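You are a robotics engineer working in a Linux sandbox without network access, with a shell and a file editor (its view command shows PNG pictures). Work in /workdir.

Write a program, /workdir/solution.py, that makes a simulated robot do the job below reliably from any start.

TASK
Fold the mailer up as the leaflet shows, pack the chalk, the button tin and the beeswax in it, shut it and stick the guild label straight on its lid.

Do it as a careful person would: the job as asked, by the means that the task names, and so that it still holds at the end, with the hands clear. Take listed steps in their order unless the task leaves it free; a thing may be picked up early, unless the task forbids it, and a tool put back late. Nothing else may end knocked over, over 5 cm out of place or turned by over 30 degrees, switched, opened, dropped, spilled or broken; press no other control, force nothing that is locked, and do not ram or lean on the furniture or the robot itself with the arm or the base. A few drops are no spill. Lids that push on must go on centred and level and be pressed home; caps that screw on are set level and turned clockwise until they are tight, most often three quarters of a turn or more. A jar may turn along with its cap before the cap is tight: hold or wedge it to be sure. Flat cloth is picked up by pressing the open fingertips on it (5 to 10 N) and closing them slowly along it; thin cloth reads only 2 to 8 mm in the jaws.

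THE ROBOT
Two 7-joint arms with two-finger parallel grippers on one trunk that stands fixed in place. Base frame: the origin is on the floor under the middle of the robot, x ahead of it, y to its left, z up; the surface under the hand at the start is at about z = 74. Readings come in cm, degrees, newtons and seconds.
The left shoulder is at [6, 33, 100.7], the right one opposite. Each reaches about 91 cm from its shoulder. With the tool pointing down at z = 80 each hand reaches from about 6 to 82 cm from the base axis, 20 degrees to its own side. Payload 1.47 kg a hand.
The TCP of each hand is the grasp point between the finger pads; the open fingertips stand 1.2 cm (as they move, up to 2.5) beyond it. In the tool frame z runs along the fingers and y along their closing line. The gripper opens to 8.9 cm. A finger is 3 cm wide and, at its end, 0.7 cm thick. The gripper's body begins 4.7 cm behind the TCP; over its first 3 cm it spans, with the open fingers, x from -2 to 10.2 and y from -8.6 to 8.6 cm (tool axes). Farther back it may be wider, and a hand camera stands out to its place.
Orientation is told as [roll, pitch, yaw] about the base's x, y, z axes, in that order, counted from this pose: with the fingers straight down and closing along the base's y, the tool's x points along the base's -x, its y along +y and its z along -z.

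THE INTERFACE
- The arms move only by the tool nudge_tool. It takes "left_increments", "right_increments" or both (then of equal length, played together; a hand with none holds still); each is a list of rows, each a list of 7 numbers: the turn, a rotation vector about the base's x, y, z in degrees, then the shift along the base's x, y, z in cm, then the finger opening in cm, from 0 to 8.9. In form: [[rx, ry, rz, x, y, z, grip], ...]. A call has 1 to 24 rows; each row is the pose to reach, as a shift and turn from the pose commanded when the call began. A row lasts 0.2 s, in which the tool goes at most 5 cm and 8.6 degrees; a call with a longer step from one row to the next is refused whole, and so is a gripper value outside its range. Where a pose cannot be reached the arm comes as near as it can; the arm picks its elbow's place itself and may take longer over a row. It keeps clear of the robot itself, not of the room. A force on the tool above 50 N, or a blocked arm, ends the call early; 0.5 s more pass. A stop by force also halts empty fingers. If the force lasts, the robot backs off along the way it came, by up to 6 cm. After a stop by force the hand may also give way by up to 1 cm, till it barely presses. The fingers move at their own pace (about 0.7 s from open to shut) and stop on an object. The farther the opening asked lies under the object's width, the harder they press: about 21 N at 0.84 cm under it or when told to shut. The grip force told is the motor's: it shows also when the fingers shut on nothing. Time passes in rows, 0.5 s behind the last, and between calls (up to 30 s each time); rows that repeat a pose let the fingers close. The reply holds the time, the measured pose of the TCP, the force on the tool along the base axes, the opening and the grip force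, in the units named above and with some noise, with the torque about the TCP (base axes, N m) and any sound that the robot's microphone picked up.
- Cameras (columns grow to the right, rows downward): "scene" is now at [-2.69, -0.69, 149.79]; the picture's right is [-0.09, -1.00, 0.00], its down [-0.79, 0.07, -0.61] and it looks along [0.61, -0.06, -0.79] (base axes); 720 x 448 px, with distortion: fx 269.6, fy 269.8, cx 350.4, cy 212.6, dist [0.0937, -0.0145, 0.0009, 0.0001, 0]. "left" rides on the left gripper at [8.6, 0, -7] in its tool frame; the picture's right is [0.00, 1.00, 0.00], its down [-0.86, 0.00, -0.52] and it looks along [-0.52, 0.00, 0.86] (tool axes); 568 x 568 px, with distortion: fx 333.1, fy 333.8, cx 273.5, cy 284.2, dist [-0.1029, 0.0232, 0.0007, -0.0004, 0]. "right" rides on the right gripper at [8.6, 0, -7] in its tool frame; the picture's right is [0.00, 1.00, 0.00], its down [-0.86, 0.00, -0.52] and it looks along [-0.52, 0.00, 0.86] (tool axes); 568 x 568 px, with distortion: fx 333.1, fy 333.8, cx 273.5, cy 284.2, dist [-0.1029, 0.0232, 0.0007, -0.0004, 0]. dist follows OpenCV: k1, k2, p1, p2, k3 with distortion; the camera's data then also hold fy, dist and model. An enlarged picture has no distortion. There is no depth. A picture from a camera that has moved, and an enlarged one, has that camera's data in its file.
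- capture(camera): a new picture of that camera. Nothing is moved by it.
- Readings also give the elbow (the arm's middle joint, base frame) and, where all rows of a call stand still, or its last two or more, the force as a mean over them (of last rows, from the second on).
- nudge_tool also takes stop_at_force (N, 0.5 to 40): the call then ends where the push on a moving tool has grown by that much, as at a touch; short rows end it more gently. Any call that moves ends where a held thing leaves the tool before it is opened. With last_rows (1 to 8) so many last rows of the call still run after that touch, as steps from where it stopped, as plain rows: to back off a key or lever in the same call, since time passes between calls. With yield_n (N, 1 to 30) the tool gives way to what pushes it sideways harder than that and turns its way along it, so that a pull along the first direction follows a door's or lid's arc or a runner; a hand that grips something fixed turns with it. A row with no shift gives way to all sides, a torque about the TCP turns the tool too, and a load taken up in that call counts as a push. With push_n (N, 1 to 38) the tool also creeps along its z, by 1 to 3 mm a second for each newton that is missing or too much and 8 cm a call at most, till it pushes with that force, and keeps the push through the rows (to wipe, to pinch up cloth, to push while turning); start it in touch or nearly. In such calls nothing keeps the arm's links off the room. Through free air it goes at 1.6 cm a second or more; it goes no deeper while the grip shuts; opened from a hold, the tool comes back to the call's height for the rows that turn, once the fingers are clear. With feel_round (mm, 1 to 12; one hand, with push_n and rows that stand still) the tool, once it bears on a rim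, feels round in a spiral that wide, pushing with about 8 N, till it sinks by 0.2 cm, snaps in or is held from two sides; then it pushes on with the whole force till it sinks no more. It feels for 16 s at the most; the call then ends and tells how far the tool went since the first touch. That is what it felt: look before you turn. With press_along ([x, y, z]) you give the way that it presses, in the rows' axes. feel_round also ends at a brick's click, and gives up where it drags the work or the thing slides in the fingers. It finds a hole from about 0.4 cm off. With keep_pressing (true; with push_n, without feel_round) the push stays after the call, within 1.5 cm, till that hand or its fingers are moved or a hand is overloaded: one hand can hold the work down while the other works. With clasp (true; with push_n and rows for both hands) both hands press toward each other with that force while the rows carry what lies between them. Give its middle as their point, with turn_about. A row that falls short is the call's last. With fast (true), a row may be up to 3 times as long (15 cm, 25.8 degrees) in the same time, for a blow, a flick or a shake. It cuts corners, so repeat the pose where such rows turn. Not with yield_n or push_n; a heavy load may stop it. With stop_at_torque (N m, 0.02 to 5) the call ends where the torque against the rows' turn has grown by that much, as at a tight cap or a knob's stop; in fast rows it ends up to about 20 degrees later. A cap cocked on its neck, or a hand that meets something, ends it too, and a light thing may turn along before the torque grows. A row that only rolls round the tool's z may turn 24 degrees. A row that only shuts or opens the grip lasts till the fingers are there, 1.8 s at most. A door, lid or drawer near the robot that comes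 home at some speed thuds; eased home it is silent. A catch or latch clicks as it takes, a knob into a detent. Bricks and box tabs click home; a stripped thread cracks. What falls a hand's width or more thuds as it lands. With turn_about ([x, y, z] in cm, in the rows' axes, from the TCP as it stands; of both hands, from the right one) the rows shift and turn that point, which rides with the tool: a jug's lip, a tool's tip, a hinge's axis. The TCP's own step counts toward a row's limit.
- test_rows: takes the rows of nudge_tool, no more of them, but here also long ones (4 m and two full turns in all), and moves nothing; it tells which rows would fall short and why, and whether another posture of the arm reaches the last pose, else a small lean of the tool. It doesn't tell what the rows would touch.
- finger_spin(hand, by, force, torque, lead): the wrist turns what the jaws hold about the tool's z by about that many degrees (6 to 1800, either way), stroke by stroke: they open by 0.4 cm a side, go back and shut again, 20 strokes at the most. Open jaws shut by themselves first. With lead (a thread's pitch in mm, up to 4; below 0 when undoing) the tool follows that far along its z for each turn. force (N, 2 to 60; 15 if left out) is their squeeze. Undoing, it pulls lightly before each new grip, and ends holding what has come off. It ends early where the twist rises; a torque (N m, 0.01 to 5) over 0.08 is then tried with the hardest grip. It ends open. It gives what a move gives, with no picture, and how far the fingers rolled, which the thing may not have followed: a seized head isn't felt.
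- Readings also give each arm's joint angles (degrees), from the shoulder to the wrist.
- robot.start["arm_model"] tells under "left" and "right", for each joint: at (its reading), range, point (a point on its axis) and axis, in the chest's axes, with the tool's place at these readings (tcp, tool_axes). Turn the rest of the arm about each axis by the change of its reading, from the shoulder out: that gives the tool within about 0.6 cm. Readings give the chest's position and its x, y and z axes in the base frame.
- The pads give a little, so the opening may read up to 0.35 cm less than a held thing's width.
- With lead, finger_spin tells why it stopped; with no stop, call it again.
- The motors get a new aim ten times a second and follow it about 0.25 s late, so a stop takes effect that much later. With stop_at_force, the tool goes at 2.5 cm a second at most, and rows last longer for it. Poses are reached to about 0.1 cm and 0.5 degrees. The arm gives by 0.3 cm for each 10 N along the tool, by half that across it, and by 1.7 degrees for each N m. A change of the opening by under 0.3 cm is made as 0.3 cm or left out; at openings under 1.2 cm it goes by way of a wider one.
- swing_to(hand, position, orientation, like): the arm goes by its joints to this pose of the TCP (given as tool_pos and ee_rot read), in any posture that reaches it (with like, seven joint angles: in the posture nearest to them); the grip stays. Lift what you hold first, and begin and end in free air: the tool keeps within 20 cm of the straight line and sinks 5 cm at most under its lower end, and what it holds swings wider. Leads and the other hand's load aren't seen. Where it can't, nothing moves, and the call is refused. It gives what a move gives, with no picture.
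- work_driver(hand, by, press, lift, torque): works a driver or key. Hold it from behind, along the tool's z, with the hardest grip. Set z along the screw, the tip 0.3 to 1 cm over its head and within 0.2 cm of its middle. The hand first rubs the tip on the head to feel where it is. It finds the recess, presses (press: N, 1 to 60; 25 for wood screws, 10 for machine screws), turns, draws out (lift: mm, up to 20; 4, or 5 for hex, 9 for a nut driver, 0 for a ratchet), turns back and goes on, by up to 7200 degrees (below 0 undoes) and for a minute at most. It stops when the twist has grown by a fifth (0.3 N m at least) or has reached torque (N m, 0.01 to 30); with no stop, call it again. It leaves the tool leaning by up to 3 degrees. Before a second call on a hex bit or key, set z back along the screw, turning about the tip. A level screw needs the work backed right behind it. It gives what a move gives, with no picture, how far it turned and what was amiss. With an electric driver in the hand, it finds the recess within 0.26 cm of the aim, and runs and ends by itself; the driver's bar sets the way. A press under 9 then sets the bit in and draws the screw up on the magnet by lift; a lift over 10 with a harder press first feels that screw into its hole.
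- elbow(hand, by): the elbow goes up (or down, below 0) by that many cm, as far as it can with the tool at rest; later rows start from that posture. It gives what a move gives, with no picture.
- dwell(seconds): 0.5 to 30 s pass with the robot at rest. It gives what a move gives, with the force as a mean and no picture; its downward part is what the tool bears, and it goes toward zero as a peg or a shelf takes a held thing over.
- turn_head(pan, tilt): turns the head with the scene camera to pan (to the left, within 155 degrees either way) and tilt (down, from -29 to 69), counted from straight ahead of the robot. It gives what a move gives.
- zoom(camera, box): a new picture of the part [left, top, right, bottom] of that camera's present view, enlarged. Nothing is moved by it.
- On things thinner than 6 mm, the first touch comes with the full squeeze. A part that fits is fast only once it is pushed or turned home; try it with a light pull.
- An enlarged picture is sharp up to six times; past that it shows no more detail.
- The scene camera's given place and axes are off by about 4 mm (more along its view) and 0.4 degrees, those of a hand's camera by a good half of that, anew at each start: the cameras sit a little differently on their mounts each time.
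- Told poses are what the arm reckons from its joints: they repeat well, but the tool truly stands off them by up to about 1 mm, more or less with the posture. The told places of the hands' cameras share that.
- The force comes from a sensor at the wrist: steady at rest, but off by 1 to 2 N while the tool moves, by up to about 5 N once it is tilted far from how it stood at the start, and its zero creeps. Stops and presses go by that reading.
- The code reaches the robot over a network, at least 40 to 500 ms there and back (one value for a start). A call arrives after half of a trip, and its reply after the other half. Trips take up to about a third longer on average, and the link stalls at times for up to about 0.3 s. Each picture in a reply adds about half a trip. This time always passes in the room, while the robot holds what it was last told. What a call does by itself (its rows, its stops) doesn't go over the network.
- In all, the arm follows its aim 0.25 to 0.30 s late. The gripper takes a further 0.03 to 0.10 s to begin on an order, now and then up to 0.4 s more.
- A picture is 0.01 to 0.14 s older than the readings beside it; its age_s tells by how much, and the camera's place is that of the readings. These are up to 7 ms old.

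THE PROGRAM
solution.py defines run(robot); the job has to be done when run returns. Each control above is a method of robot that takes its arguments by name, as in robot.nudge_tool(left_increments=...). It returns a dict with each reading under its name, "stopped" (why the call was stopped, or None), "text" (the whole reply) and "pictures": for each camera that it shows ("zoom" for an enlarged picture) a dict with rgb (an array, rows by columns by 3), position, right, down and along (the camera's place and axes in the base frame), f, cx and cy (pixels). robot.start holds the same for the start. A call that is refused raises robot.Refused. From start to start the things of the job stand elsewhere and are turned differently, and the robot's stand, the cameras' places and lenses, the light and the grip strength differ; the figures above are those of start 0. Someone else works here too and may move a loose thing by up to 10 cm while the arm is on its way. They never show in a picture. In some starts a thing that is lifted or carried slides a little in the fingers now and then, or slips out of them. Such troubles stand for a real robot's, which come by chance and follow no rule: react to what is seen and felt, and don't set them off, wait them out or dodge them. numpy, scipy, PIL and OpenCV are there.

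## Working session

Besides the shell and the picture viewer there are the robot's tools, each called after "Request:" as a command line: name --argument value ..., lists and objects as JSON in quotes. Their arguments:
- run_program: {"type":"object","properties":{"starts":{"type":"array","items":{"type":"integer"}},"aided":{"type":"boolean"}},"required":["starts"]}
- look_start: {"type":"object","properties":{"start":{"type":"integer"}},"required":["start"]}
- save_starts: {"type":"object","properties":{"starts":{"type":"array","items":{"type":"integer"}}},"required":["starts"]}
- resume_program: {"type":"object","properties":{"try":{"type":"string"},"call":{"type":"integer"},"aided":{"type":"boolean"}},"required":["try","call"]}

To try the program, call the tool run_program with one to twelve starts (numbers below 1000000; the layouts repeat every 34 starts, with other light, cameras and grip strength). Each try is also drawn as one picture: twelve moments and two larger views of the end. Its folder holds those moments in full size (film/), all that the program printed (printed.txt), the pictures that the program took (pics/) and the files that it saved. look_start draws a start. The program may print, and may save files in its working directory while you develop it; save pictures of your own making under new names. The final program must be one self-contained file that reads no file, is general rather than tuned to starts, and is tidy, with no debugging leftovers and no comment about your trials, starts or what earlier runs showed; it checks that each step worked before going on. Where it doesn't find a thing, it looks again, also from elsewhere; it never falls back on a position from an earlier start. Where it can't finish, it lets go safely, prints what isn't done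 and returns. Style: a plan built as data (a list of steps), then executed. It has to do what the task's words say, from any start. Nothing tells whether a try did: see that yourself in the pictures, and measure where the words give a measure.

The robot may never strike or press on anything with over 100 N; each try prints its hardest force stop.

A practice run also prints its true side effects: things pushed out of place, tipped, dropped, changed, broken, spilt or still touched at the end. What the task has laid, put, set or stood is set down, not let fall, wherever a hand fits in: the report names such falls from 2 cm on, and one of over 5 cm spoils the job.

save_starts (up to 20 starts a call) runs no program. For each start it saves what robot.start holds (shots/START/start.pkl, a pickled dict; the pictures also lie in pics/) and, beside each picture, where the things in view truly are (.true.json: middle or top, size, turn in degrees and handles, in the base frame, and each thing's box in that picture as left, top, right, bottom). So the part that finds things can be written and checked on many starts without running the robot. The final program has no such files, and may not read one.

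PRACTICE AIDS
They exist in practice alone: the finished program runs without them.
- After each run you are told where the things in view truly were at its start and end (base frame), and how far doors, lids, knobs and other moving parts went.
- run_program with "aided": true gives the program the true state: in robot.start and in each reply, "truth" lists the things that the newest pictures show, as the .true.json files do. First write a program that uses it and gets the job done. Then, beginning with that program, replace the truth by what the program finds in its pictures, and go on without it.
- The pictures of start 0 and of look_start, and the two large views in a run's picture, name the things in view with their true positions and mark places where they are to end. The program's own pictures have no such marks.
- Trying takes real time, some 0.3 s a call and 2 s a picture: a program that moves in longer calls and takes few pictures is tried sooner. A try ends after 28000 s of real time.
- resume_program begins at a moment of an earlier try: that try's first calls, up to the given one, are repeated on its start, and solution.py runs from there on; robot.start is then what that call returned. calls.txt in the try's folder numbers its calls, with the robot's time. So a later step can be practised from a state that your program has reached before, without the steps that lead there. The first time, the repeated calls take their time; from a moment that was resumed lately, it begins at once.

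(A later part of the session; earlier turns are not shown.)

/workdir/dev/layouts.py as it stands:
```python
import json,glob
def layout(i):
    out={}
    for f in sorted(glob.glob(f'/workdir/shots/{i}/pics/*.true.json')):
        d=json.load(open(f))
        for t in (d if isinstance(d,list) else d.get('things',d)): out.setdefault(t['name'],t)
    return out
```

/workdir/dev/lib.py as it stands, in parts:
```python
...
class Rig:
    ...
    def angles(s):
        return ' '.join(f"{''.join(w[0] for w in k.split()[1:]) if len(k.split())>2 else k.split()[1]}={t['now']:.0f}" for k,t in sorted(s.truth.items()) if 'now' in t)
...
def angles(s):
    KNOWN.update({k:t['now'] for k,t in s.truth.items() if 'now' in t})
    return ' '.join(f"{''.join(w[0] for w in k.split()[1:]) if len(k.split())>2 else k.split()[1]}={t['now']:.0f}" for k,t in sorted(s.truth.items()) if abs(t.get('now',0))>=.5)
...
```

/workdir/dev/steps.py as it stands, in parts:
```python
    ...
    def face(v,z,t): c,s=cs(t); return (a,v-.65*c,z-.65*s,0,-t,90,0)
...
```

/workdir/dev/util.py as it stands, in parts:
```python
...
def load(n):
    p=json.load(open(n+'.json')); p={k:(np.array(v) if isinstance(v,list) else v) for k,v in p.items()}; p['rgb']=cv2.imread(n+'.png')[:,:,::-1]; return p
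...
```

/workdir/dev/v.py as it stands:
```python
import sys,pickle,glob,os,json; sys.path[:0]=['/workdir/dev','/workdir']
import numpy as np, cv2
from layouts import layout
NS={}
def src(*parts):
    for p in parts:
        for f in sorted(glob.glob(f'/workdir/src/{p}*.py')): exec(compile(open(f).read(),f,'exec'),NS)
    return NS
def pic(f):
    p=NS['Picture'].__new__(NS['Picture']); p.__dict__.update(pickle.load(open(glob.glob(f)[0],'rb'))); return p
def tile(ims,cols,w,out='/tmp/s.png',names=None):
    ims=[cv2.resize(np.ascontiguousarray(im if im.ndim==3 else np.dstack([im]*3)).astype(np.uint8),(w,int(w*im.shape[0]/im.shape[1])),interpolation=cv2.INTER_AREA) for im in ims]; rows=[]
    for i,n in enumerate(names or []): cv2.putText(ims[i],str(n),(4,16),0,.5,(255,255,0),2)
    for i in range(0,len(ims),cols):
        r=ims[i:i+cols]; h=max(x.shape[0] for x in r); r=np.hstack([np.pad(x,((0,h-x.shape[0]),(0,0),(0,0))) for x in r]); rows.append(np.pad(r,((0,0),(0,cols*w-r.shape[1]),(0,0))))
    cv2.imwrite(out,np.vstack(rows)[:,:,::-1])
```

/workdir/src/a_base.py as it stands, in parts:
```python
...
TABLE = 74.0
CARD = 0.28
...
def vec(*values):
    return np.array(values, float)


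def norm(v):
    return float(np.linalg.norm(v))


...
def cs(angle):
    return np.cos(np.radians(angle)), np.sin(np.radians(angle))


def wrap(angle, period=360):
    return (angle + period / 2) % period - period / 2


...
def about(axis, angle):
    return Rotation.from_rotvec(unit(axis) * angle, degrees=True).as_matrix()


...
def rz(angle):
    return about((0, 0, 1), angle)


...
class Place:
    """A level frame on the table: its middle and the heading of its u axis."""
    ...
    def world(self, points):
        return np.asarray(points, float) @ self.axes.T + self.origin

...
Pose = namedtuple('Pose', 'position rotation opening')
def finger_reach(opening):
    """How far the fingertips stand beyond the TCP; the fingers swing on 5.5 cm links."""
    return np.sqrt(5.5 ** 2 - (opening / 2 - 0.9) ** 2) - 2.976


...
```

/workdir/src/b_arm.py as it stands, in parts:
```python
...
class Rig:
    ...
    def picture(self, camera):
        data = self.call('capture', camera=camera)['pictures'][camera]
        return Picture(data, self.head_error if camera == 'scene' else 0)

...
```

```bash
cd /workdir; cat > src/c_pic.py <<'E'
# ---------------------------------------------------------------- the things

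Panel = namedtuple('Panel', 'parent hinge axis outline')


def mailer_panels():
    """The panels of the flat mailer, each with the crease it turns on."""
    def across(*half):
        return [*half, *[(-u, v) for u, v in reversed(half)]]

    panels = {
        'base': Panel(None, (0, 0), (1, 0), across((9.32, -5.15), (9.32, 5.15))),
        'front': Panel(None, (0, -5.15), (-1, 0), across((9.1, -5.15), (9.1, -11.25))),
        'back': Panel(None, (0, 5.15), (1, 0), across((9.1, 5.15), (9.1, 11.25))),
        'lid': Panel('back', (0, 11.25), (1, 0), across((8.4, 11.25), (8.4, 21.21))),
        'tuck': Panel('lid', (0, 21.21), (1, 0), across((7.8, 21.21), (7.8, 25.2), (7.3, 26.2), (6.2, 26.7))),
    }
    ear = [(9, 5.5), (13.5, 5.5), (13.9, 5.9), (13.9, 9.55), (11.4, 11), (9, 11.1)]
    for name, side in (('left', -1), ('right', 1)):
        for part, parent, crease, outline in (
                ('front ear', 'front', 9, [(u, -v) for u, v in ear]),
                ('back ear', 'back', 9, ear),
                ('outer', None, 9.32, [(9.32, -5.3), (15.44, -5.3), (15.44, 5.3), (9.32, 5.3)]),
                ('top', f'{name} outer', 15.44, [(15.44, -5.1), (16.11, -5.1), (16.11, 5.1), (15.44, 5.1)]),
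                ('inner', f'{name} top', 16.11, [(16.11, -5), (22.06, -4.65), (22.06, 4.65), (16.11, 5)]),
                ('wing', 'lid', 8.2, [(8.2, 11.5), (10.5, 12), (12.3, 13.4), (13.5, 15.8), (13.5, 18.9),
                                      (8.2, 20.5)])):
            panels[f'{name} {part}'] = Panel(parent, (side * crease, 0), (0, -side),
                                             [(side * u, v) for u, v in outline])
    return panels


PANELS = mailer_panels()


def prism(outline, low, high):
    return np.array([(u, v, z) for z in (low, high) for u, v in outline])


def folded(angles):
    """The corners of each panel of the mailer, with its creases folded by some angles."""
    turns = {name: about((*PANELS[name].axis, 0), angle) for name, angle in angles.items()}
    solids = []
    for name, panel in PANELS.items():
        corners = prism(panel.outline, 0, CARD)
        while name:
            if name in turns:
                hinge = vec(*PANELS[name].hinge, CARD / 2)
                corners = (corners - hinge) @ turns[name].T + hinge
            name = PANELS[name].parent
        solids.append(corners)
    return solids


def ring(radius, corners):
    return [tuple(radius * vec(*cs(360 * k / corners))) for k in range(corners)]


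def oblong(length, width):
    return [(u * length / 2, v * width / 2) for u, v in ((-1, -1), (1, -1), (1, 1), (-1, 1))]


Shape = namedtuple('Shape', 'outline low high yaws')

SHAPES = {
    'chalk': Shape(oblong(5.8, 3.8), 0, 1.7, range(0, 180, 15)),
    'button tin': Shape(ring(2.3, 24), 0, 1.7, [0]),
    'beeswax': Shape(ring(2.42, 6), 0, 1.7, range(0, 60, 15)),
    'label': Shape(oblong(8.5, 6), 7.57, 7.6, range(-160, -19, 5)),
}
ITEMS = ('button tin', 'beeswax', 'chalk')


# ---------------------------------------------------------------- seeing

# Colours as (least hue, most hue, least saturation), with hues counted from that of the table.
COLOURS = {'wood': (-6, 3.5, 0.4), 'card': (-60, -10, 0.12), 'beeswax': (3.5, 20, 0.5),
           'chalk': (30, 130, 0.25), 'button tin': (150, 220, 0.25)}

# The plan view of the table, in cells of half a centimetre.
CELL = 0.5
PLAN_X, PLAN_Y = np.arange(15, 100, CELL), np.arange(-65, 65, CELL)


class Picture:
    """A picture with the place of its camera."""

    def __init__(self, data, camera_error=0):
        self.rgb = np.ascontiguousarray(data['rgb'])
        self.eye = np.array(data['position'], float) - camera_error
        self.axes = np.array([data['right'], data['down'], data['along']], float)
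        self.focus = vec(data['f'], data.get('fy', data['f']))
        self.centre = vec(data['cx'], data['cy'])
        self.distortion = data.get('dist', np.zeros(5))

    def project(self, points):
        rays = (np.asarray(points, float) - self.eye) @ self.axes.T
        x, y = np.clip(np.moveaxis(rays[..., :2] / np.maximum(rays[..., 2:], 0.5), -1, 0), -2, 2)
        k1, k2, p1, p2, k3 = self.distortion
        r2 = x * x + y * y
        radial = 1 + r2 * (k1 + r2 * (k2 + r2 * k3))
        bent = (x * radial + 2 * p1 * x * y + p2 * (r2 + 2 * x * x),
                y * radial + p1 * (r2 + 2 * y * y) + 2 * p2 * x * y)
        return np.stack(bent, -1) * self.focus + self.centre

    def scale(self, point):
        """Pixels to the centimetre at a point."""
        return self.focus[0] / ((point - self.eye) @ self.axes[2])

    def mask(self, colour):
        """The pixels of a colour; 'label' stands for white paper."""
        smooth = cv2.GaussianBlur(self.rgb.astype(np.float32) / 255, (0, 0), 0.8)
        hue, saturation, value = cv2.split(cv2.cvtColor(smooth, cv2.COLOR_RGB2HSV))
        table = (np.abs(hue - 33) < 12) & (saturation > 0.4)
        table_hue, table_value = (np.median(hue[table]), np.median(value[table])) if table.any() else (33, 0.6)
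        if colour == 'label':
            return (saturation < 0.3) & (value > 0.7 * table_value) & ~self.mask('card')
        least, most, strength = COLOURS[colour]
        return ((hue - table_hue - least) % 360 < most - least) & (saturation > strength) & (value > 0.06)

    def sample(self, image, points):
        pixels = self.project(points).astype(np.float32)
        return cv2.remap(image.astype(np.float32), pixels[..., 0], pixels[..., 1], cv2.INTER_LINEAR)

    def plan(self, image, height=0.0):
        """An image of this picture's size, seen from above as if it lay at some height."""
        return self.sample(image, np.stack(np.meshgrid(PLAN_X, PLAN_Y, TABLE + height, indexing='ij'), -1)[:, :, 0])

    def silhouette(self, solids):
        image = np.zeros(self.rgb.shape[:2], np.uint8)
        for corners in solids:
            hull = cv2.convexHull((self.project(corners) * 16).round().astype(np.int32))
            cv2.fillConvexPoly(image, hull, 1, shift=4)
        return image

    def fit(self, score, solids_for, start, steps):
        """The values, near some start, whose solids cover most of a score in this picture."""
        score = score.astype(np.float32)

        def worth(values):
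            return float(np.sum(score, where=self.silhouette(solids_for(values)) > 0))

        best = vec(*start)
        most = worth(best)
        for shrink in (1, 2, 4, 8, 16):
            gained = True
            while gained:
                gained = False
                for change in np.vstack([np.diag(steps), -np.diag(steps)]) / shrink:
                    while change.any() and (trial := worth(best + change)) > most:
                        best, most, gained = best + change, trial, True
        return best


def cells(points):
    """The plan's row and column of some points."""
    return (np.asarray(points)[..., :2] - (PLAN_X[0], PLAN_Y[0])) / CELL


def search(plan, outlines, yaws, within=1):
    """The place where a plan best shows a figure with nothing round it, and how well (up to 1)."""
    half = int((max(np.linalg.norm(outline, axis=1).max() for outline in outlines) + 2) / CELL)
    best = (-np.inf, None)
    for yaw in yaws:
        figure = np.zeros((2 * half + 1,) * 2, np.uint8)
        for outline in outlines:
            corners = np.array(outline) @ rz(yaw)[:2, :2].T / CELL + half
            cv2.fillPoly(figure, [(corners[:, ::-1] * 16).round().astype(np.int32)], 1, shift=4)
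        rim = cv2.dilate(figure, np.ones((7, 7), np.uint8)) - figure
        match = cv2.filter2D(plan, -1, figure / figure.sum() - rim / rim.sum(), borderType=cv2.BORDER_CONSTANT)
        row, column = np.unravel_index(np.argmax(match * within), match.shape)
        if match[row, column] > best[0]:
            best = (float(match[row, column]), Place((PLAN_X[row], PLAN_Y[column]), yaw))
    return best


def find_thing(picture, name, within=1):
    """Where a picture shows one of the items or the label; None if it does not."""
    shape, own = SHAPES[name], picture.mask(name)
    quality, place = search(picture.plan(own, shape.high), [shape.outline], shape.yaws, within)
    if quality < 0.25:
        return None
    size = int(picture.scale(place(0, 0, shape.high)) * 0.6) | 1
    own = cv2.morphologyEx(own.astype(np.uint8), cv2.MORPH_CLOSE, np.ones((size, size), np.uint8)) > 0
    other = ~own if name == 'label' else (picture.mask('wood') | picture.mask('card')) & ~own
    solid = prism(shape.outline, shape.low, shape.high)
    x, y, yaw = picture.fit(own * 1.0 - other + 0.3 * ~(own | other),
                            lambda q: [Place(q[:2], q[2]).world(solid)],
                            (*place.origin[:2], place.yaw), (0.4, 0.4, 6 if len(shape.yaws) > 1 else 0))
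    return Place((x, y), yaw)


def find_flat_mailer(picture):
    quality, place = search(picture.plan(picture.mask('card'), CARD),
                            [panel.outline for panel in PANELS.values()], range(-180, 180, 4))
    return fit_mailer(picture, place, {})[0] if quality > 0.5 else None


def fit_mailer(picture, place, angles, free=()):
    """The mailer's place and the angles of some creases, and by how many cm2 it then misfits."""
    card, wood = picture.mask('card'), picture.mask('wood')

    def solids(values):
        frame = Place(values[:2], values[2])
        return [frame.world(corners) for corners in folded({**angles, **dict(zip(free, values[3:]))})]

    best = picture.fit(card * 1.0 - wood, solids, (*place.origin[:2], place.yaw, *[angles[name] for name in free]),
                       (0.4, 0.4, 1.5, *[6] * len(free)))
    scale = picture.scale(place.origin)
    slack = np.ones((int(scale * 1.2) | 1,) * 2, np.uint8)
    outline = picture.silhouette(solids(best))
    parts, _ = ndimage.label(card | (outline > 0))
    stray = np.isin(parts, parts[outline > 0]) & (cv2.dilate(outline, slack) == 0)
    misfit = (stray.sum() + (wood & (cv2.erode(outline, slack) > 0)).sum()) / scale ** 2
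    return Place(best[:2], best[2]), dict(zip(free, best[3:])), misfit


E
cat > /tmp/t.py <<'E'
import sys,time; sys.path.insert(0,'dev')
from v import *
S=src('a','b','c'); globals().update(S)
def err(pl,t,per=360): return 'None' if pl is None else f"{pl.origin[0]-t['centre'][0]:+.2f},{pl.origin[1]-t['centre'][1]:+.2f},{wrap(pl.yaw-t['yaw'],per):+.1f}"
PER={'chalk':180,'beeswax':60,'button tin':1e-9,'label':360}
W=np.outer((PLAN_X>37)&(PLAN_X<88),abs(PLAN_Y)<57)
ims=[]
for i in (20,22,10,13):
    T=layout(i); T['label']=T['guild label']; p=pic(f'runs/064_start{i}/all.pkl'); t=time.time()
    m=find_flat_mailer(p); print(i,'mailer',err(m,T['mailer']),*[f'{n[:3]} '+err(find_thing(p,n,W),T[n],PER[n]) for n in PER],round(time.time()-t,1))
    q=pic(f'runs/064_start{i}/mailer.pkl'); m,_,mis=fit_mailer(q,m,{}); print('   close',err(m,T['mailer']),round(mis,1),*[f'{n[:3]} '+err(find_thing(pic(f'runs/064_start{i}/{n.split()[-1]}.pkl'),n,W),T[n],PER[n]) for n in PER])
    s=q.silhouette([m.world(c) for c in folded({})]); im=q.rgb.copy(); im[s!=cv2.erode(s,np.ones((3,3)))]=(0,255,0); ims.append(im)
    g=p.rgb.astype(np.float32).mean(2); xs=np.arange(30,48,.25); X=np.stack(np.meshgrid(xs,np.arange(-55,50,.25),74.,indexing='ij'),-1)[:,:,0]; 
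    ims.append(np.dstack([p.sample(p.rgb[...,k],X) for k in range(3)])[::-1,::-1])
tile([ims[0],ims[2],ims[1],ims[3],ims[5],ims[7]],2,720)
E
python3 /tmp/t.py
```

```text
20 mailer +0.60,+0.30,-0.2 cha +0.25,+0.50,+0.8 bee +0.10,+0.50,-29.0 but None lab +0.60,+0.20,+0.0 6.9
   close +0.40,+0.10,-0.2 0.4 cha +0.23,+0.10,+0.8 bee +0.28,+0.20,-28.2 but +0.38,+0.20,+0.0 lab +0.40,+0.08,+0.8
22 mailer +0.37,-1.05,+0.0 cha +0.40,-0.90,+1.0 bee +0.75,-0.80,+27.5 but +0.65,-0.85,-0.0 lab +0.15,-1.42,-0.5 7.2
   close +0.32,-1.05,-0.1 0.2 cha -0.18,-0.38,-1.2 bee +0.07,-0.30,+24.5 but -0.27,-0.40,-0.0 lab +0.00,-1.50,+0.2
10 mailer -1.20,+0.07,+0.0 cha -1.35,+0.30,+3.6 bee -1.20,+0.05,-28.1 but -1.42,+0.10,-0.0 lab -1.18,+0.00,+0.0 6.1
   close -1.30,+0.02,+0.0 0.2 cha -0.10,+0.25,-0.5 bee +0.20,+0.22,-27.4 but +0.23,+0.27,-0.0 lab -1.35,-0.08,+0.8
13 mailer +0.85,+0.45,-0.1 cha +0.90,+0.80,+0.0 bee +1.05,+0.70,-18.0 but +0.70,+0.75,+0.0 lab +0.90,+0.20,-2.0 6.4
   close +0.75,+0.40,-0.1 0.4 cha +0.40,+0.40,+1.1 bee +0.35,+0.30,+29.2 but +0.42,+0.40,+0.0 lab +0.83,+0.12,-0.8
```

View /tmp/s.png

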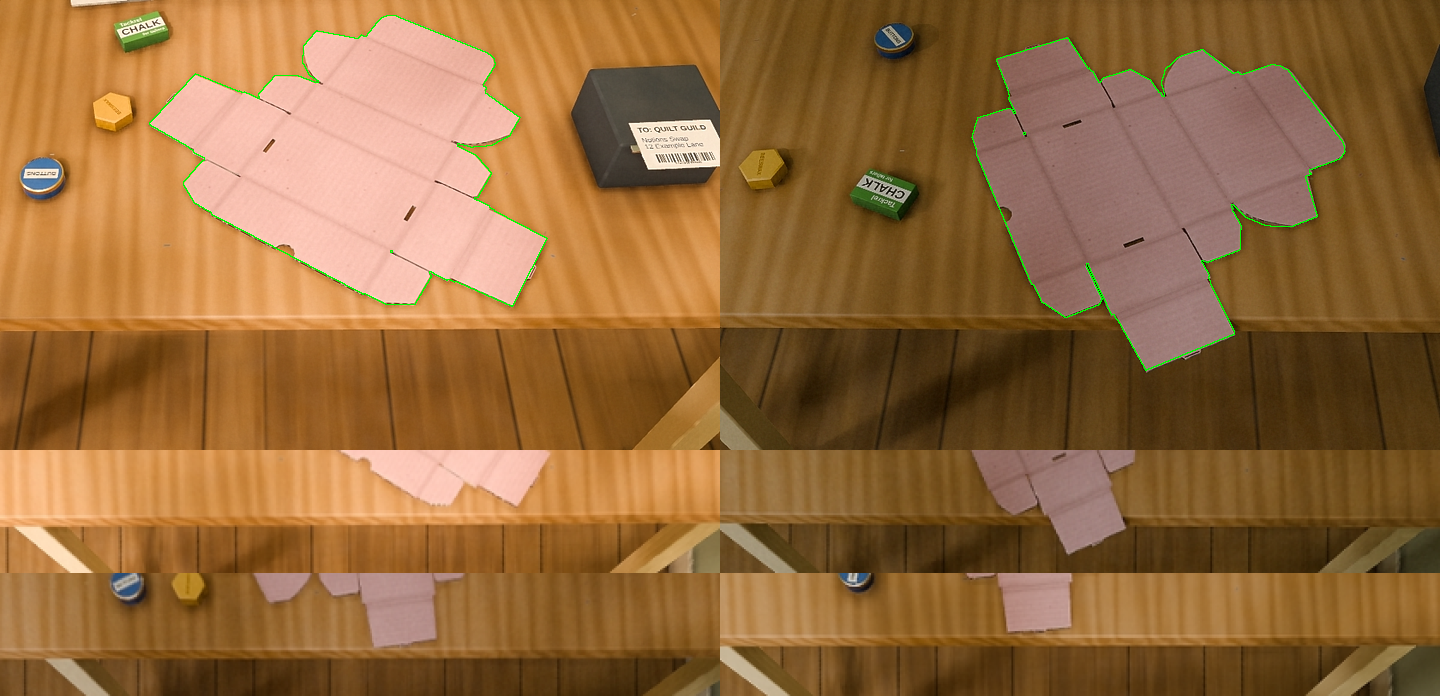

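```bash
cd /workdir; python3 - <<'E'
s=open('src/c_pic.py').read()
s=s.replace("""    return [tuple(radius * vec(*cs(360 * k / corners))) for k in range(corners)]""","""    return [tuple(radius * vec(*cs(360 * (k + 0.5) / corners))) for k in range(corners)]""")
s=s.replace("'button tin': (150, 220, 0.25)}","'button tin': (140, 220, 0.15)}")
s=s.replace("""        self.distortion = data.get('dist', np.zeros(5))
""","""        self.distortion = data.get('dist', np.zeros(5))
        smooth = cv2.GaussianBlur(self.rgb.astype(np.float32) / 255, (0, 0), 0.8)
        hue, self.saturation, value = cv2.split(cv2.cvtColor(smooth, cv2.COLOR_RGB2HSV))
        table = (np.abs(hue - 33) < 12) & (self.saturation > 0.4)
        self.hue = hue - (np.median(hue[table]) if table.any() else 33)
        self.light = value / (np.median(value[table]) if table.any() else 0.6)
""")
a=s.index('    def mask(self'); b=s.index('    def sample(self')
s=s[:a]+'''    def mask(self, colour):
        """The pixels of a colour; 'label' stands for white paper, 'finger' for black."""
        if colour == 'label':
            return (self.saturation < 0.3) & (self.light > 0.7) & ~self.mask('card')
        if colour == 'finger':
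            return self.light < 0.5
        least, most, strength = COLOURS[colour]
        return ((self.hue - least) % 360 < most - least) & (self.saturation > strength) & (self.light > 0.12)

'''+s[b:]
s=s.replace("""            return float(np.sum(score, where=self.silhouette(solids_for(values)) > 0))
""","""            outline = self.silhouette(solids_for(values))
            return cv2.mean(score, outline)[0] * cv2.countNonZero(outline)
""").replace("(trial := worth(best + change)) > most:","(trial := worth(best + change)) > most + 0.1:")
s=s.replace("""    quality, place = search(picture.plan(own, shape.high), [shape.outline], shape.yaws, within)
""","""    plan = ndimage.grey_closing(picture.plan(own, shape.high), 4)
    quality, place = search(plan, [shape.outline], shape.yaws, within)
""")
s+='''def find_table_edge(picture):
    """The x of the table's front edge ahead of the robot: its top and its 3 cm deep front face."""
    xs, ys = np.arange(25, 55, 0.1), np.arange(-35, 35, 0.5)
    grid = np.stack(np.meshgrid(xs, ys, indexing='ij'), -1)
    steps = []
    for height in (TABLE, TABLE - 3):
        light = picture.sample(np.log(picture.light + 0.05), np.dstack([grid, np.full(grid.shape[:2], height)]))
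        steps.append(np.minimum(np.abs(ndimage.gaussian_filter1d(light, 1.5, axis=0, order=1)), 0.03).mean(1))
    return float(xs[np.argmax(steps[0] + steps[1])])


def finger_error(picture, hand, ways):
    """By how much, along two given ways, a picture misplaces a hand's fingertips."""
    position, rotation, opening = hand.measured()
    tips = position + rotation[:, 2] * finger_reach(opening)

    def block(half_width, inner, outer, start, end):
        return tips + prism([(x, y) for x in (-half_width, half_width) for y in (inner, outer)],
                            -end, -start) @ rotation.T

    fingers = [block(half_width, side * (opening / 2 + inner), side * (opening / 2 + outer), start, 7)
               for side in (-1, 1) for half_width, inner, outer, start in FINGER_PARTS]
    black, error = picture.mask('finger') * 2.0 - 1, np.zeros(2)
    for _ in range(3):
        middle = picture.project(tips + error @ ways)
        near = np.zeros(black.shape, np.uint8)
        cv2.circle(near, middle.round().astype(int).tolist(), int(picture.scale(tips) * (opening / 2 + 2.4)), 1, -1)
        error = picture.fit(black * near, lambda q: [part + q @ ways for part in fingers], error, (0.4, 0.4))
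    return error @ ways


'''
s=s.replace("ITEMS = ('button tin', 'beeswax', 'chalk')\n","""ITEMS = ('button tin', 'beeswax', 'chalk')

# A finger's pad and its backing: half width, from and to where across, and how far behind the tip.
FINGER_PARTS = ((1.6, 0, 0.65, 0), (0.8, 0.65, 1.27, 0.85))
""")
open('src/c_pic.py','w').write(s)
E
sed -i 's/    p=NS\[.Picture.\].__new__.*$/    d=pickle.load(open(glob.glob(f)[0],"rb")); p=NS["Picture"](dict(rgb=d["rgb"],position=d["eye"],right=d["axes"][0],down=d["axes"][1],along=d["axes"][2],f=d["focus"][0],fy=d["focus"][1],cx=d["centre"][0],cy=d["centre"][1],dist=d["distortion"])); p.extra=d.get("extra"); return p/' dev/v.py
cat > /tmp/t.py <<'E'
import sys,time; sys.path.insert(0,'dev')
from v import *
S=src('a','b','c'); globals().update(S)
def err(pl,t,per=360): return 'None' if pl is None else f"{pl.origin[0]-t['centre'][0]:+.1f},{pl.origin[1]-t['centre'][1]:+.1f},{wrap(pl.yaw-t['yaw'],per):+.0f}"
PER={'chalk':180,'beeswax':60,'button tin':1e-9,'label':360}
W=np.outer((PLAN_X>37)&(PLAN_X<88),abs(PLAN_Y)<57)
class H:
    def __init__(s,p):
        T=np.array([[0,1,0],[-.857,0,-.515],[-.515,0,.857]]); s.R=Rotation.from_matrix(p.axes.T@T).as_matrix(); s.p=p.eye-s.R@vec(8.6,0,-7)
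    def measured(s): return Pose(s.p,s.R,7)
ims=[]
for i in (20,22,10,13):
    T=layout(i); T['label']=T['guild label']; p=pic(f'runs/064_start{i}/all.pkl'); t=time.time()
    m=find_flat_mailer(p); print(i,'mailer',err(m,T['mailer']),*[f'{n[:3]} '+err(find_thing(p,n,W),T[n],PER[n]) for n in PER],round(time.time()-t,1),'edge',find_table_edge(p),find_table_edge(pic(f'runs/064_start{i}/mailer.pkl')))
    for n in ITEMS[:2]:
        q=pic(f'runs/064_start{i}/{n.split()[-1]}.pkl'); h=H(q); e=finger_error(q,h,q.axes[:2]); a=find_thing(q,n,W); q.eye=q.eye-e; b=find_thing(q,n,W); print('   ',(q.axes@e).round(2),(a.origin[:2]-T[n]['centre'][:2]).round(2),(b.origin[:2]-T[n]['centre'][:2]).round(2))
    tips=h.p+h.R[:,2]*finger_reach(7)
    s=q.silhouette([tips+prism([(x,sd*(3.5+y)) for x in(-hw,hw) for y in(a,b)],-4,-st)@h.R.T for sd in(-1,1) for hw,a,b,st in FINGER_PARTS]); im=np.clip(q.rgb*1.8,0,255).astype(np.uint8); im[s!=cv2.erode(s,np.ones((3,3)))]=(0,255,0); ims.append(im[310:500,60:490])
E=[]
for i in range(34):
    st=pickle.load(open(f'shots/{i}/start.pkl','rb')); p=Picture(st['pictures']['scene']); E.append(round(find_table_edge(p),1))
print(E); tile(ims,2,720)
E
python3 /tmp/t.py
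```

```text
20 mailer +0.6,+0.3,-0 cha +0.3,+0.4,+2 bee +0.1,+0.5,+1 but +0.1,+0.3,+0 lab +0.6,+0.2,+0 5.1 edge 38.30000000000019 38.20000000000019
    [ 0.1  -0.02  0.  ] [0.35 0.18] [0.4 0.1]
    [ 0.05 -0.03 -0.  ] [0.28 0.2 ] [0.3  0.13]
22 mailer +0.4,-1.1,+0 cha +0.4,-0.9,+1 bee +0.7,-0.8,-2 but +0.8,-1.1,-0 lab +0.1,-1.4,-0 6.3 edge 38.30000000000019 38.30000000000019
    [-0.22 -0.13 -0.  ] [-0.3  -0.38] [-0.17 -0.15]
    [-0.22 -0.08  0.  ] [ 0.07 -0.3 ] [-0.  -0.1]
10 mailer -1.2,+0.1,+0 cha -1.3,+0.3,+4 bee -1.2,+0.1,+2 but -1.4,+0.1,-0 lab -1.2,+0.0,+0 6.0 edge 36.600000000000165 36.600000000000165
    [ 0.17 -0.05  0.  ] [0.2  0.27] [0.32 0.12]
    [ 0.18 -0.13  0.  ] [0.2  0.22] [0.4  0.05]
13 mailer +0.8,+0.5,-0 cha +0.9,+0.8,+0 bee +1.1,+0.7,+12 but +0.5,+0.7,+0 lab +0.9,+0.2,-2 5.7 edge 38.50000000000019 38.50000000000019
    [ 0.17  0.05 -0.  ] [0.4  0.42] [0.35 0.25]
    [ 0.2   0.05 -0.  ] [0.35 0.3 ] [0.32 0.1 ]
[37.7, 43.3, 38.1, 37.6, 38.0, 43.6, 37.6, 37.2, 39.2, 42.8, 36.6, 38.1, 43.2, 38.5, 37.9, 37.9, 37.1, 38.1, 43.4, 38.8, 38.2, 38.3, 38.1, 43.3, 43.1, 37.6, 37.9, 42.8, 37.5, 38.0, 37.6, 38.7, 38.2, 38.1]
```

View /tmp/s.png

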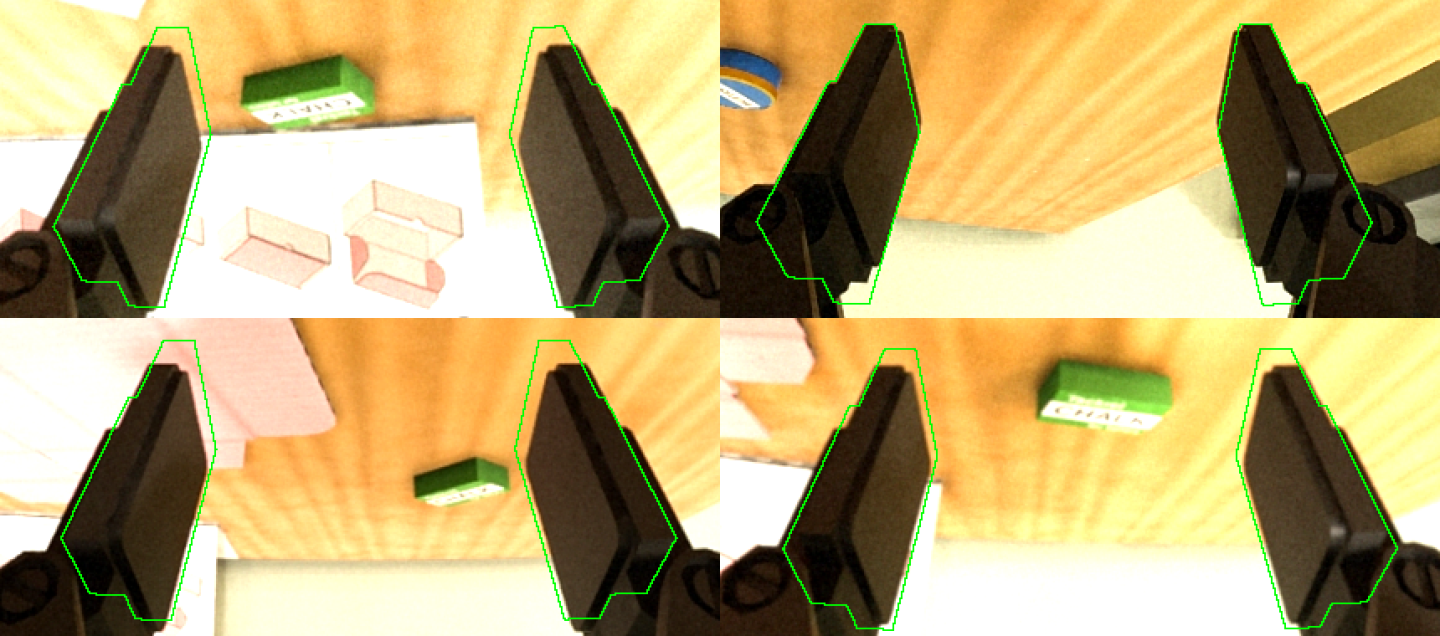

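```bash
cd /workdir; python3 - <<'E'
s=open('src/c_pic.py').read()
a=s.index('def finger_error')
s=s[:a]+'''def finger_error(picture, hand, ways):
    """By how much, along some given ways, a picture misplaces a hand's fingertips."""
    position, rotation, opening = hand.measured()
    tips = position + rotation[:, 2] * finger_reach(opening)

    def fingers(length, margin=0.0):
        return [tips + prism([(x, side * (opening / 2 + y)) for x in (-half - margin, half + margin)
                              for y in (inner - margin, outer + margin)], margin - start, -length) @ rotation.T
                for side in (-1, 1) for half, inner, outer, start in FINGER_PARTS]

    black, error, model = picture.mask('finger') * 2.0 - 1, np.zeros(len(ways)), fingers(3.7)
    for margin in (2, 1, 0.5):
        near = picture.silhouette([part + error @ ways for part in fingers(1.5, margin)])
        error = picture.fit(black * near, lambda q: [part + q @ ways for part in model], error, [0.4] * len(ways))
    return error @ ways


'''
open('src/c_pic.py','w').write(s)
s=open('/tmp/t.py').read()
s=s.replace("q.axes[:2])","q.axes)").replace("ITEMS[:2]","ITEMS").replace("    m=find_flat","    #").replace("E.append(round(find_table_edge(p),1))","break")
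open('/tmp/t.py','w').write(s)
E
python3 /tmp/t.py
```

```text
    [ 0.05  0.25 -0.78] [0.35 0.18] [0.1  0.15]
    [ 0.05  0.25 -0.72] [0.28 0.2 ] [0.05 0.15]
    [ 0.05  0.25 -0.77] [0.23 0.1 ] [0.  0.1]
    [-0.22 -0.1   0.17] [-0.3  -0.38] [-0.25 -0.15]
    [-0.22 -0.15  0.08] [ 0.07 -0.3 ] [ 0.15 -0.05]
    [-0.22 -0.07  0.13] [-0.18 -0.33] [-0.1  -0.15]
    [ 0.17  0.2  -0.8 ] [0.2  0.27] [0.15 0.05]
    [ 0.2   0.25 -0.9 ] [0.2  0.22] [0.07 0.03]
    [ 0.18  0.22 -0.85] [-0.1   0.25] [-0.17  0.05]
    [ 0.2  0.3 -0.6] [0.4  0.42] [0.12 0.2 ]
    [ 0.23  0.3  -0.6 ] [0.35 0.3 ] [0.15 0.05]
    [ 0.2   0.3  -0.57] [0.4 0.4] [0.05 0.1 ]
[]
```

View /tmp/s.png

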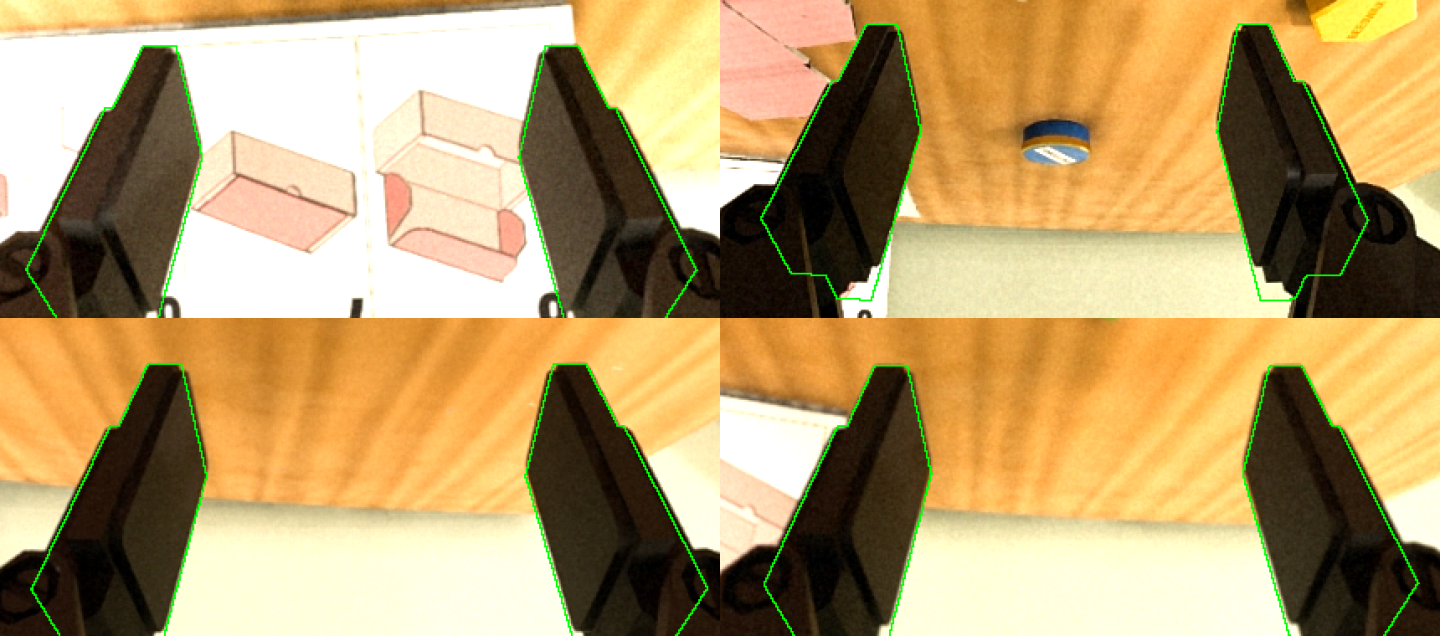

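```bash
cd /workdir; sed -n '/^def roll_side/,$p' runs/039*/solution.py | grep -v '^def ear2' | cut -c1-260 | tail -24; for r in 029 039 041 042; do echo "== $r"; grep -v '^ *$\|^box\|^chain\|tidy' runs/$r*/printed.txt | sed -E 's/ \[[0-9. ,-]+\] -?[0-9.]+ -?[0-9.]+$//; s/ None None None//; s/ +/ /g' | cut -c1-120 | head -32; done
```

```text
    W.go(roll(30,0),roll(30,2.8),roll(30,5.6),roll(30,5.6),step=1.5); rep('opened')
    W.go(roll(45,5.6),roll(60,5.6),roll(75,5.6),jaw(4.6,10.2,6.6),jaw(4.5,10.1,5.6),step=1); hint(g,**{n+'wt':60,n+'iw':45}); rep('inner level')
    W.go(jaw(4.6,9.8,4.7),jaw(5,9.6,3.8),jaw(5.6,9.5,3),jaw(6.4,9.5,2.4),step=.5); hint(g,**{n+'wt':90,n+'iw':60}); rep('down')
    W.go(jaw(7.2,9.5,2.1),jaw(7.9,9.5,2),*[jaw(8.62,9.37,2)]*3); hint(g,**{n+'iw':90}); rep('snug')
    for z in (2.3,1.8,1.4,1.1,.8,.5,.2):
        W.go((8.99,V,z),step=.15); rep(f'z {z}')
        if W.F()[2]>36: break
    look(g,n+'seat',g.B(6,0,4),14)
    W.go((8.99,V,2.6))
    for G in (1.5,3.5): W.go(*[(None,None,None,0,-T,0,G)]*3); rep(f'open {G}')
def run(robot):
    g,L,R=setup(robot); g.B=Box((45.8,1.3),-88.9); W=R; V=2.3; n='r'
    if dry(g): hint(g,fw=80,bw=90); together(g,{R:[(8.99,2.3,3,0,-35,0,.75)],L:[on_lid(91)]}); L.tidy(); R.tidy()
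    def rep(t): W.rep(t); print('  ',chain(g,n),g.r[W.h+'_width'],g.r[W.h+'_grasp_force'],[(k[7:],t['now']) for k,t in g.truth.items() if k in('mailer back wall','mailer front wall')])
    g.cmd['right'][2]=.75
    release_lid(g,L,91); rep('released')
    L.go((12,-2,24,15,0,45,0),(5,-9,12,0,0,0,0),(4.5,-9,4.5)); rep('front')
    L.go((4.5,-7.6,4.5),(4.5,-6.7,4.5),step=.4); rep('pushed')
    for z in (2.3,1.8,1.4,1.1,.8):
        W.go((8.99,V,z),step=.15); rep(f'z {z}')
        if W.F()[2]>28: break
    W.go((8.99,V,2.6))
    for G in (1.5,3.5): W.go(*[(None,None,None,0,-35,0,G)]*3); rep(f'open {G}')
    together(g,{L:[(4.5,-9,5),(12,-9,14)],R:[(9,-2,9),(16,-4,14)]}); rebox(g); look(g,'c',g.B(0,0,4),16)
== 029
behind [1.91, 22.17, 3.65] F [-0.1 -0.4 -0.1] bw=15 llw=1 lid=-0 rfe=-17
back 100 [1.96, -5.98, 17.69] F [-0.4 0.8 -0.1] fw=78 llw=1 lid=9 rfe=-17 tf=3
behind again [4.96, 22.55, 12.48] F [-0.6 -0.3 0. ] fw=78 llw=1 lid=1 rfe=-17 tf=1
back 122 [1.99, 3.52, 4.12] F [1.1 1.6 2.1] bw=117 lbe=1 llw=1 lid=1 rfe=-17
back over [1.9, 2.15, 2.77] F [ 2.4 4.1 19.2] bw=140 fw=78 lbe=-5 lid=1 rbe=-5 rfe=-17
back done [1.92, 10.85, 24.93] F [-0.3 -0.4 -0.9] bw=80 fw=78 lid=1 rbe=-6 rfe=-17 tf=1
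 >> stopped in row 1 (right hand): the held thing left the tool; the commanded 
pinched front [4.03, -5.65, 3.27] F [-0.3 0.7 1.7] bw=79 fw=80 lfe=-17 lid=1 rbe=-6 rfe=-17
0.28
ear over [7.22, -2.99, 2.17] F [1.5 1. 0.6] bw=75 fw=90 lbe=-6 lfe=151 rfe=-17
ear done [17.03, -2.04, 7.11] F [-0.2 -0. 0. ] bw=74 fw=90 lbe=-6 lfe=86 rfe=-17
ear over [7.41, 3.22, 1.99] F [ 0.5 -0.6 0.6] bw=75 fw=90 lbe=139 lfe=86 rfe=-17
ear done [17.01, 1.92, 7.02] F [-0.2 -0.1 -0.1] fw=90 lbe=79 lfe=86 rfe=-17
under [21.53, -0.53, 1.47] F [ 0.2 0. -0.2] bw=70 fw=55 lbe=79 lfe=86 rfe=-17
on finger [21.52, -0.51, 1.5] F [0.8 0. 0. ] bw=70 fw=90 lfe=86 liw=6 low=11 lwt=6 rbe=-6 rfe=-17 row=1
outer up [8.84, 0.8, 10.75] F [ 1.5 -0.8 0.1] fw=90 lbe=90 lfe=90 liw=9 low=90 lwt=11 lid=0 rfe=-17 row=1
inner level [4.38, 0.76, 6.63] F [ 1.4 -0.1 2. ] bw=69 fw=90 lbe=97 lfe=90 liw=23 low=90 lwt=67 lid=0 rfe=-17 row=1
opened [7.69, -0.46, 6.76] F [-0.2 0.3 1.2] bw=69 fw=90 lbe=87 lfe=89 liw=19 low=83 lwt=76 rfe=-17 row=1
down [8.05, -0.45, 2.55] F [2. 1.5 2. ] bw=69 fw=90 lbe=91 lfe=89 liw=92 low=89 lwt=59 rfe=-17 row=1
pinched [9.04, -0.44, 2.36] F [2.9 1.1 6.7] bw=68 fw=90 lbe=90 lfe=90 liw=122 low=90 lwt=58 rfe=-17 row=1
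0.92
seated [9.03, -0.42, 2.35] F [ 6. -3.2 17.9] bw=68 fw=90 lbe=90 lfe=90 liw=122 low=90 lwt=58 rfe=-17 row=1
free [9.08, -0.55, 9.08] F [-0.1 -0.4 -0.1] fw=90 lbe=79 lfe=86 liw=67 low=51 lwt=38 rfe=-17 row=1
== 039
released [8.99, 2.34, 3.02] F [ 0.1 -0. 3.6] bw=91 fw=80 llw=1 lid=1 rfe=90 riw=116 rlw=1 row=90 rwt=64
 chain 90.2 64.1 115.7 tab a=8.69 z=0.28 0.92 6.4 [('back wall', 90.6), ('front wall', 79.8)]
front [8.97, 2.33, 3.02] F [-0.5 0.1 3.4] bw=90 fw=80 lfe=-17 lid=1 rfe=90 riw=116 rlw=1 row=90 rwt=64
 chain 90.2 63.9 115.9 tab a=8.70 z=0.28 0.92 7.3 [('front wall', 80.3), ('back wall', 90.5)]
pushed [8.96, 2.34, 3.02] F [-0.5 0.1 3.7] bw=90 fw=90 lfe=-17 lid=0 rfe=90 riw=116 rlw=1 row=90 rwt=64
 chain 90.3 63.9 115.9 tab a=8.70 z=0.28 0.92 6.6 [('front wall', 89.8), ('back wall', 90.3)]
z 2.3 [8.91, 2.43, 2.64] F [ 0.9 -1.5 10.7] bw=90 fw=90 lfe=-17 lid=0 rfe=90 riw=116 rlw=1 row=90 rwt=64
 chain 90.3 64.2 115.6 tab a=8.69 z=0.28 0.92 7.2 [('front wall', 89.7), ('back wall', 90.2)]
z 1.8 [8.91, 2.45, 2.37] F [ 2. -2. 15.1] bw=90 fw=90 lfe=-17 lid=0 rfe=90 riw=109 rlw=1 row=90 rwt=71
 chain 90.1 70.9 109.2 tab a=8.70 z=0.21 0.92 6.9 [('front wall', 89.7), ('back wall', 90.2)]
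 >> heard: click
z 1.4 [8.9, 2.43, 2.24] F [ 1.9 -3.4 20.7] bw=90 fw=90 lfe=-17 lid=0 rfe=90 riw=100 rlw=1 row=90 rwt=81
 chain 89.8 80.7 99.7 tab a=8.70 z=0.10 0.96 7.2 [('front wall', 89.6), ('back wall', 90.0)]
z 1.1 [8.87, 2.44, 2.12] F [ 3.3 -5.2 27.2] bw=90 fw=90 lfe=-17 lid=0 rfe=90 riw=91 rlw=1 row=90 rwt=89
 chain 89.8 89.2 91.3 tab a=8.70 z=0.00 0.96 7.4 [('front wall', 89.6), ('back wall', 90.0)]
z 0.8 [8.85, 2.44, 2.04] F [ 4.4 -6.5 32.4] bw=90 fw=90 lfe=-17 lid=0 rfe=90 riw=87 rlw=1 row=90 rwt=93
 chain 89.9 93.4 87.0 tab a=8.69 z=-0.05 0.96 7.6 [('front wall', 89.6), ('back wall', 90.0)]
open 1.5 [8.96, 2.31, 2.5] F [-1.1 0.2 -0.3] bw=90 fw=90 lfe=-17 low=1 lid=0 rfe=89 riw=87 rlw=1 row=90 rwt=92
 chain 89.5 92.3 87.0 tab a=8.57 z=-0.03 1.48 0.0 [('front wall', 90.1), ('back wall', 89.9)]
open 3.5 [8.96, 2.34, 2.52] F [-1.3 0.2 -0.2] bw=90 fw=90 lfe=-17 low=1 lid=0 rfe=89 riw=87 rlw=1 row=90 rwt=92
 chain 89.5 92.3 87.0 tab a=8.57 z=-0.03 3.48 0.0 [('front wall', 90.1), ('back wall', 89.9)]
== 041
inner level [7.3, 2.27, 6.15] F [ 0.1 -0.5 1.6] lbe=90 lfe=90 liw=10 llw=1 low=90 lwt=90 rfe=90 riw=88 row=90 rwt=92
down [7.88, 2.25, 1.35] F [-1. -0. 1.6] lbe=90 lfe=90 liw=58 low=90 lwt=99 rfe=90 riw=88 rlw=1 row=90 rwt=92
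snug [9.13, 2.26, 1.45] F [-0.9 -0.4 3. ] lbe=90 lfe=90 liw=109 llw=1 low=90 lwt=71 rfe=90 riw=88 row=90 rwt=92
 >> heard: click
z 1.0 [9.19, 2.37, 1.76] F [-0.6 2.9 5.3] lbe=90 lfe=90 liw=94 llw=1 low=90 lwt=86 rfe=90 riw=88 row=90 rwt=92
z 0.6 [9.18, 2.39, 1.7] F [ 1.4 0. 13.9] lbe=90 lfe=90 liw=93 llw=1 low=90 lwt=87 rfe=90 riw=88 row=90 rwt=92
z 0.3 [9.11, 2.44, 1.66] F [ 2.4 -1.1 19.1] lbe=90 lfe=90 liw=89 llw=1 low=90 lwt=91 rfe=90 riw=88 row=90 rwt=92
z 0 [9.09, 2.47, 1.65] F [ 3.8 -2.6 24. ] lbe=90 lfe=90 liw=87 llw=1 low=90 lwt=93 rfe=90 riw=88 row=90 rwt=92
z -0.3 [9.07, 2.49, 1.66] F [ 5.7 -4.4 31. ] lbe=90 lfe=90 liw=86 llw=1 low=90 lwt=95 rfe=90 riw=88 row=90 rwt=92
open [9.01, 2.28, 2.44] F [-0.2 0.1 0.1] lbe=89 lfe=89 liw=86 llw=1 low=90 lwt=94 rfe=90 riw=88 row=90 rwt=92
== 042
rim held [8.97, -1.6, 4.6] F [ 0.4 -1.1 6.4] bw=90 fw=90 lfe=89 liw=86 lwt=94 lid=0 rfe=90 riw=89 rlw=1 row=90 rwt=91
0.96
forked [4.51, 5.22, 18.6] F [ 0. -0.3 -0.1] bw=90 fw=90 llw=1 lwt=94 rfe=90 riw=89 rlw=1 row=90 rwt=91
tuck 30 [4.55, 3.91, 18.29] F [ 0. -1.1 0.4] bw=90 fw=90 llw=1 lwt=94 lid=2 rfe=90 riw=89 rlw=1 row=90 rwt=92 tf=27
[ 22. -3. -7. 140. 92. 45. 16.]
tuck 60 [4.6, 3.08, 17.45] F [ 0. -0.9 1.2] bw=90 fw=90 llw=1 lwt=94 lid=2 rfe=90 riw=89 rlw=1 row=90 rwt=92 tf=57
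[ 22. -3. -6. 150. 124. 51. -37.]
tuck 85 [4.61, 2.83, 16.48] F [ 0.9 -1. 2. ] bw=90 fw=90 llw=1 lwt=94 lid=2 rfe=90 riw=89 rlw=1 row=90 rwt=92 tf=83
[ 20. 6. -7. 155. 136. 74. -72.]
tuck 110 [4.63, 2.91, 15.44] F [ 0.6 -0.9 2. ] fw=90 liw=86 llw=1 lwt=94 lid=2 rfe=90 riw=89 rlw=1 row=90 rwt=92 tf=108
[ 23. 25. -14. 152. 136. 103. -100.]
tuck done [10.29, -0.29, 19.55] F [-0.1 0.3 0.2] bw=90 fw=90 llw=1 lwt=94 lid=2 rfe=90 riw=89 rlw=1 row=90 rwt=91 tf=59
wing 60 [11.2, 2.46, 11.4] F [2.4 1.3 0.8] fw=90 lbe=90 liw=86 llw=38 low=90 lwt=94 rfe=90 riw=89 rlw=1 row=90 rwt=92
wing 90 [8.83, 3.85, 11.44] F [2.5 0.9 0.2] fw=90 lbe=90 liw=86 llw=88 low=90 lwt=94 rfe=90 riw=89 rlw=1 row=90 rwt=92
wing 135 [5.56, 3.87, 11.4] F [ 1.3 -0.3 0.4] lbe=89 liw=86 llw=140 lwt=94 lid=-1 rfe=90 riw=89 rlw=1 row=90 rwt=92 tf=5
wing over [5.51, 4.49, 11.38] F [ 1.4 -0.1 0.2] fw=90 lbe=90 llw=158 lwt=94 lid=-0 rfe=90 riw=89 rlw=1 row=90 rwt=92 tf=
 [5.51, 4.5, 11.37] F [ 1.2 0.2 -0.1] fw=90 lbe=89 llw=158 lwt=94 lid=-0 rfe=90 riw=89 rlw=1 row=90 rwt=92 tf=59
wing done [14.45, 3.82, 11.35] F [ 0. -0.2 0.2] bw=90 fw=90 lbe=89 llw=89 low=90 lwt=94 rfe=90 riw=89 rlw=1 row=90 rwt=9
rim held [9.0, -1.62, 4.57] F [ 1.9 -1.8 6.3] lbe=90 lfe=90 liw=86 llw=89 low=90 lwt=94 rfe=90 riw=89 rlw=1 row=90 rwt=9
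0.96
wing 60 [11.14, 2.52, 11.45] F [1.8 3.2 3.6] fw=90 lbe=90 lfe=90 liw=86 llw=89 low=90 lwt=95 rfe=89 riw=89 rlw=38 row=90
wing 90 [9.06, 3.91, 11.44] F [2. 1.8 3.9] fw=90 lbe=90 lfe=90 liw=86 llw=89 low=90 lwt=94 lid=4 riw=89 rlw=85 row=90 rw
wing 135 [5.68, 3.85, 11.39] F [0.7 1.1 3.5] fw=90 lbe=90 lfe=90 liw=86 llw=89 low=90 lwt=94 riw=89 rlw=139 rwt=90 tf=59
wing over [5.69, 4.56, 11.43] F [0.1 0.8 3.2] fw=90 lbe=90 lfe=90 liw=86 llw=89 low=90 lwt=94 lid=-0 riw=89 rlw=157 rwt=
 [5.71, 4.56, 11.43] F [0.2 1.3 3.2] fw=90 lbe=90 lfe=90 liw=86 llw=89 low=90 lwt=94 lid=-0 riw=89 rlw=157 rwt=90 tf=59
wing done [14.64, 3.88, 11.44] F [-0.4 1.4 3. ] bw=90 fw=90 lbe=90 lfe=90 liw=86 llw=89 low=90 lwt=94 riw=89 rlw=89 row=
tuck 90 [2.96, 3.48, 16.38] F [-0.3 -0.3 1.9] bw=90 llw=89 lwt=93 lid=1 rfe=89 riw=89 rlw=89 row=90 rwt=90 tf=89
tuck 112 [2.95, 3.2, 14.8] F [-0.2 -0.3 3.6] bw=90 llw=89 lwt=93 lid=4 rfe=89 riw=89 rlw=89 row=90 rwt=90 tf=107
lid 67 [2.98, 0.65, 13.03] F [0.7 0.6 5.5] bw=91 fw=90 llw=89 lid=18 rfe=89 riw=89 rlw=89 row=90 rwt=90 tf=112
lid 45 [2.88, -1.23, 10.82] F [-1.1 0.1 4. ] bw=91 fw=90 llw=89 lid=41 rfe=89 riw=89 rlw=89 row=90 rwt=90 tf=116
lid 26 [2.91, -2.25, 8.64] F [-2.2 0.7 2.6] bw=91 fw=90 llw=89 lid=61 rfe=89 riw=89 rlw=89 row=90 rwt=90 tf=113
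top [2.99, -3.25, 9.43] F [0.7 1.4 4.1] bw=91 fw=89 llw=89 lid=61 rfe=89 riw=89 rlw=88 row=90 rwt=90 tf=105
```

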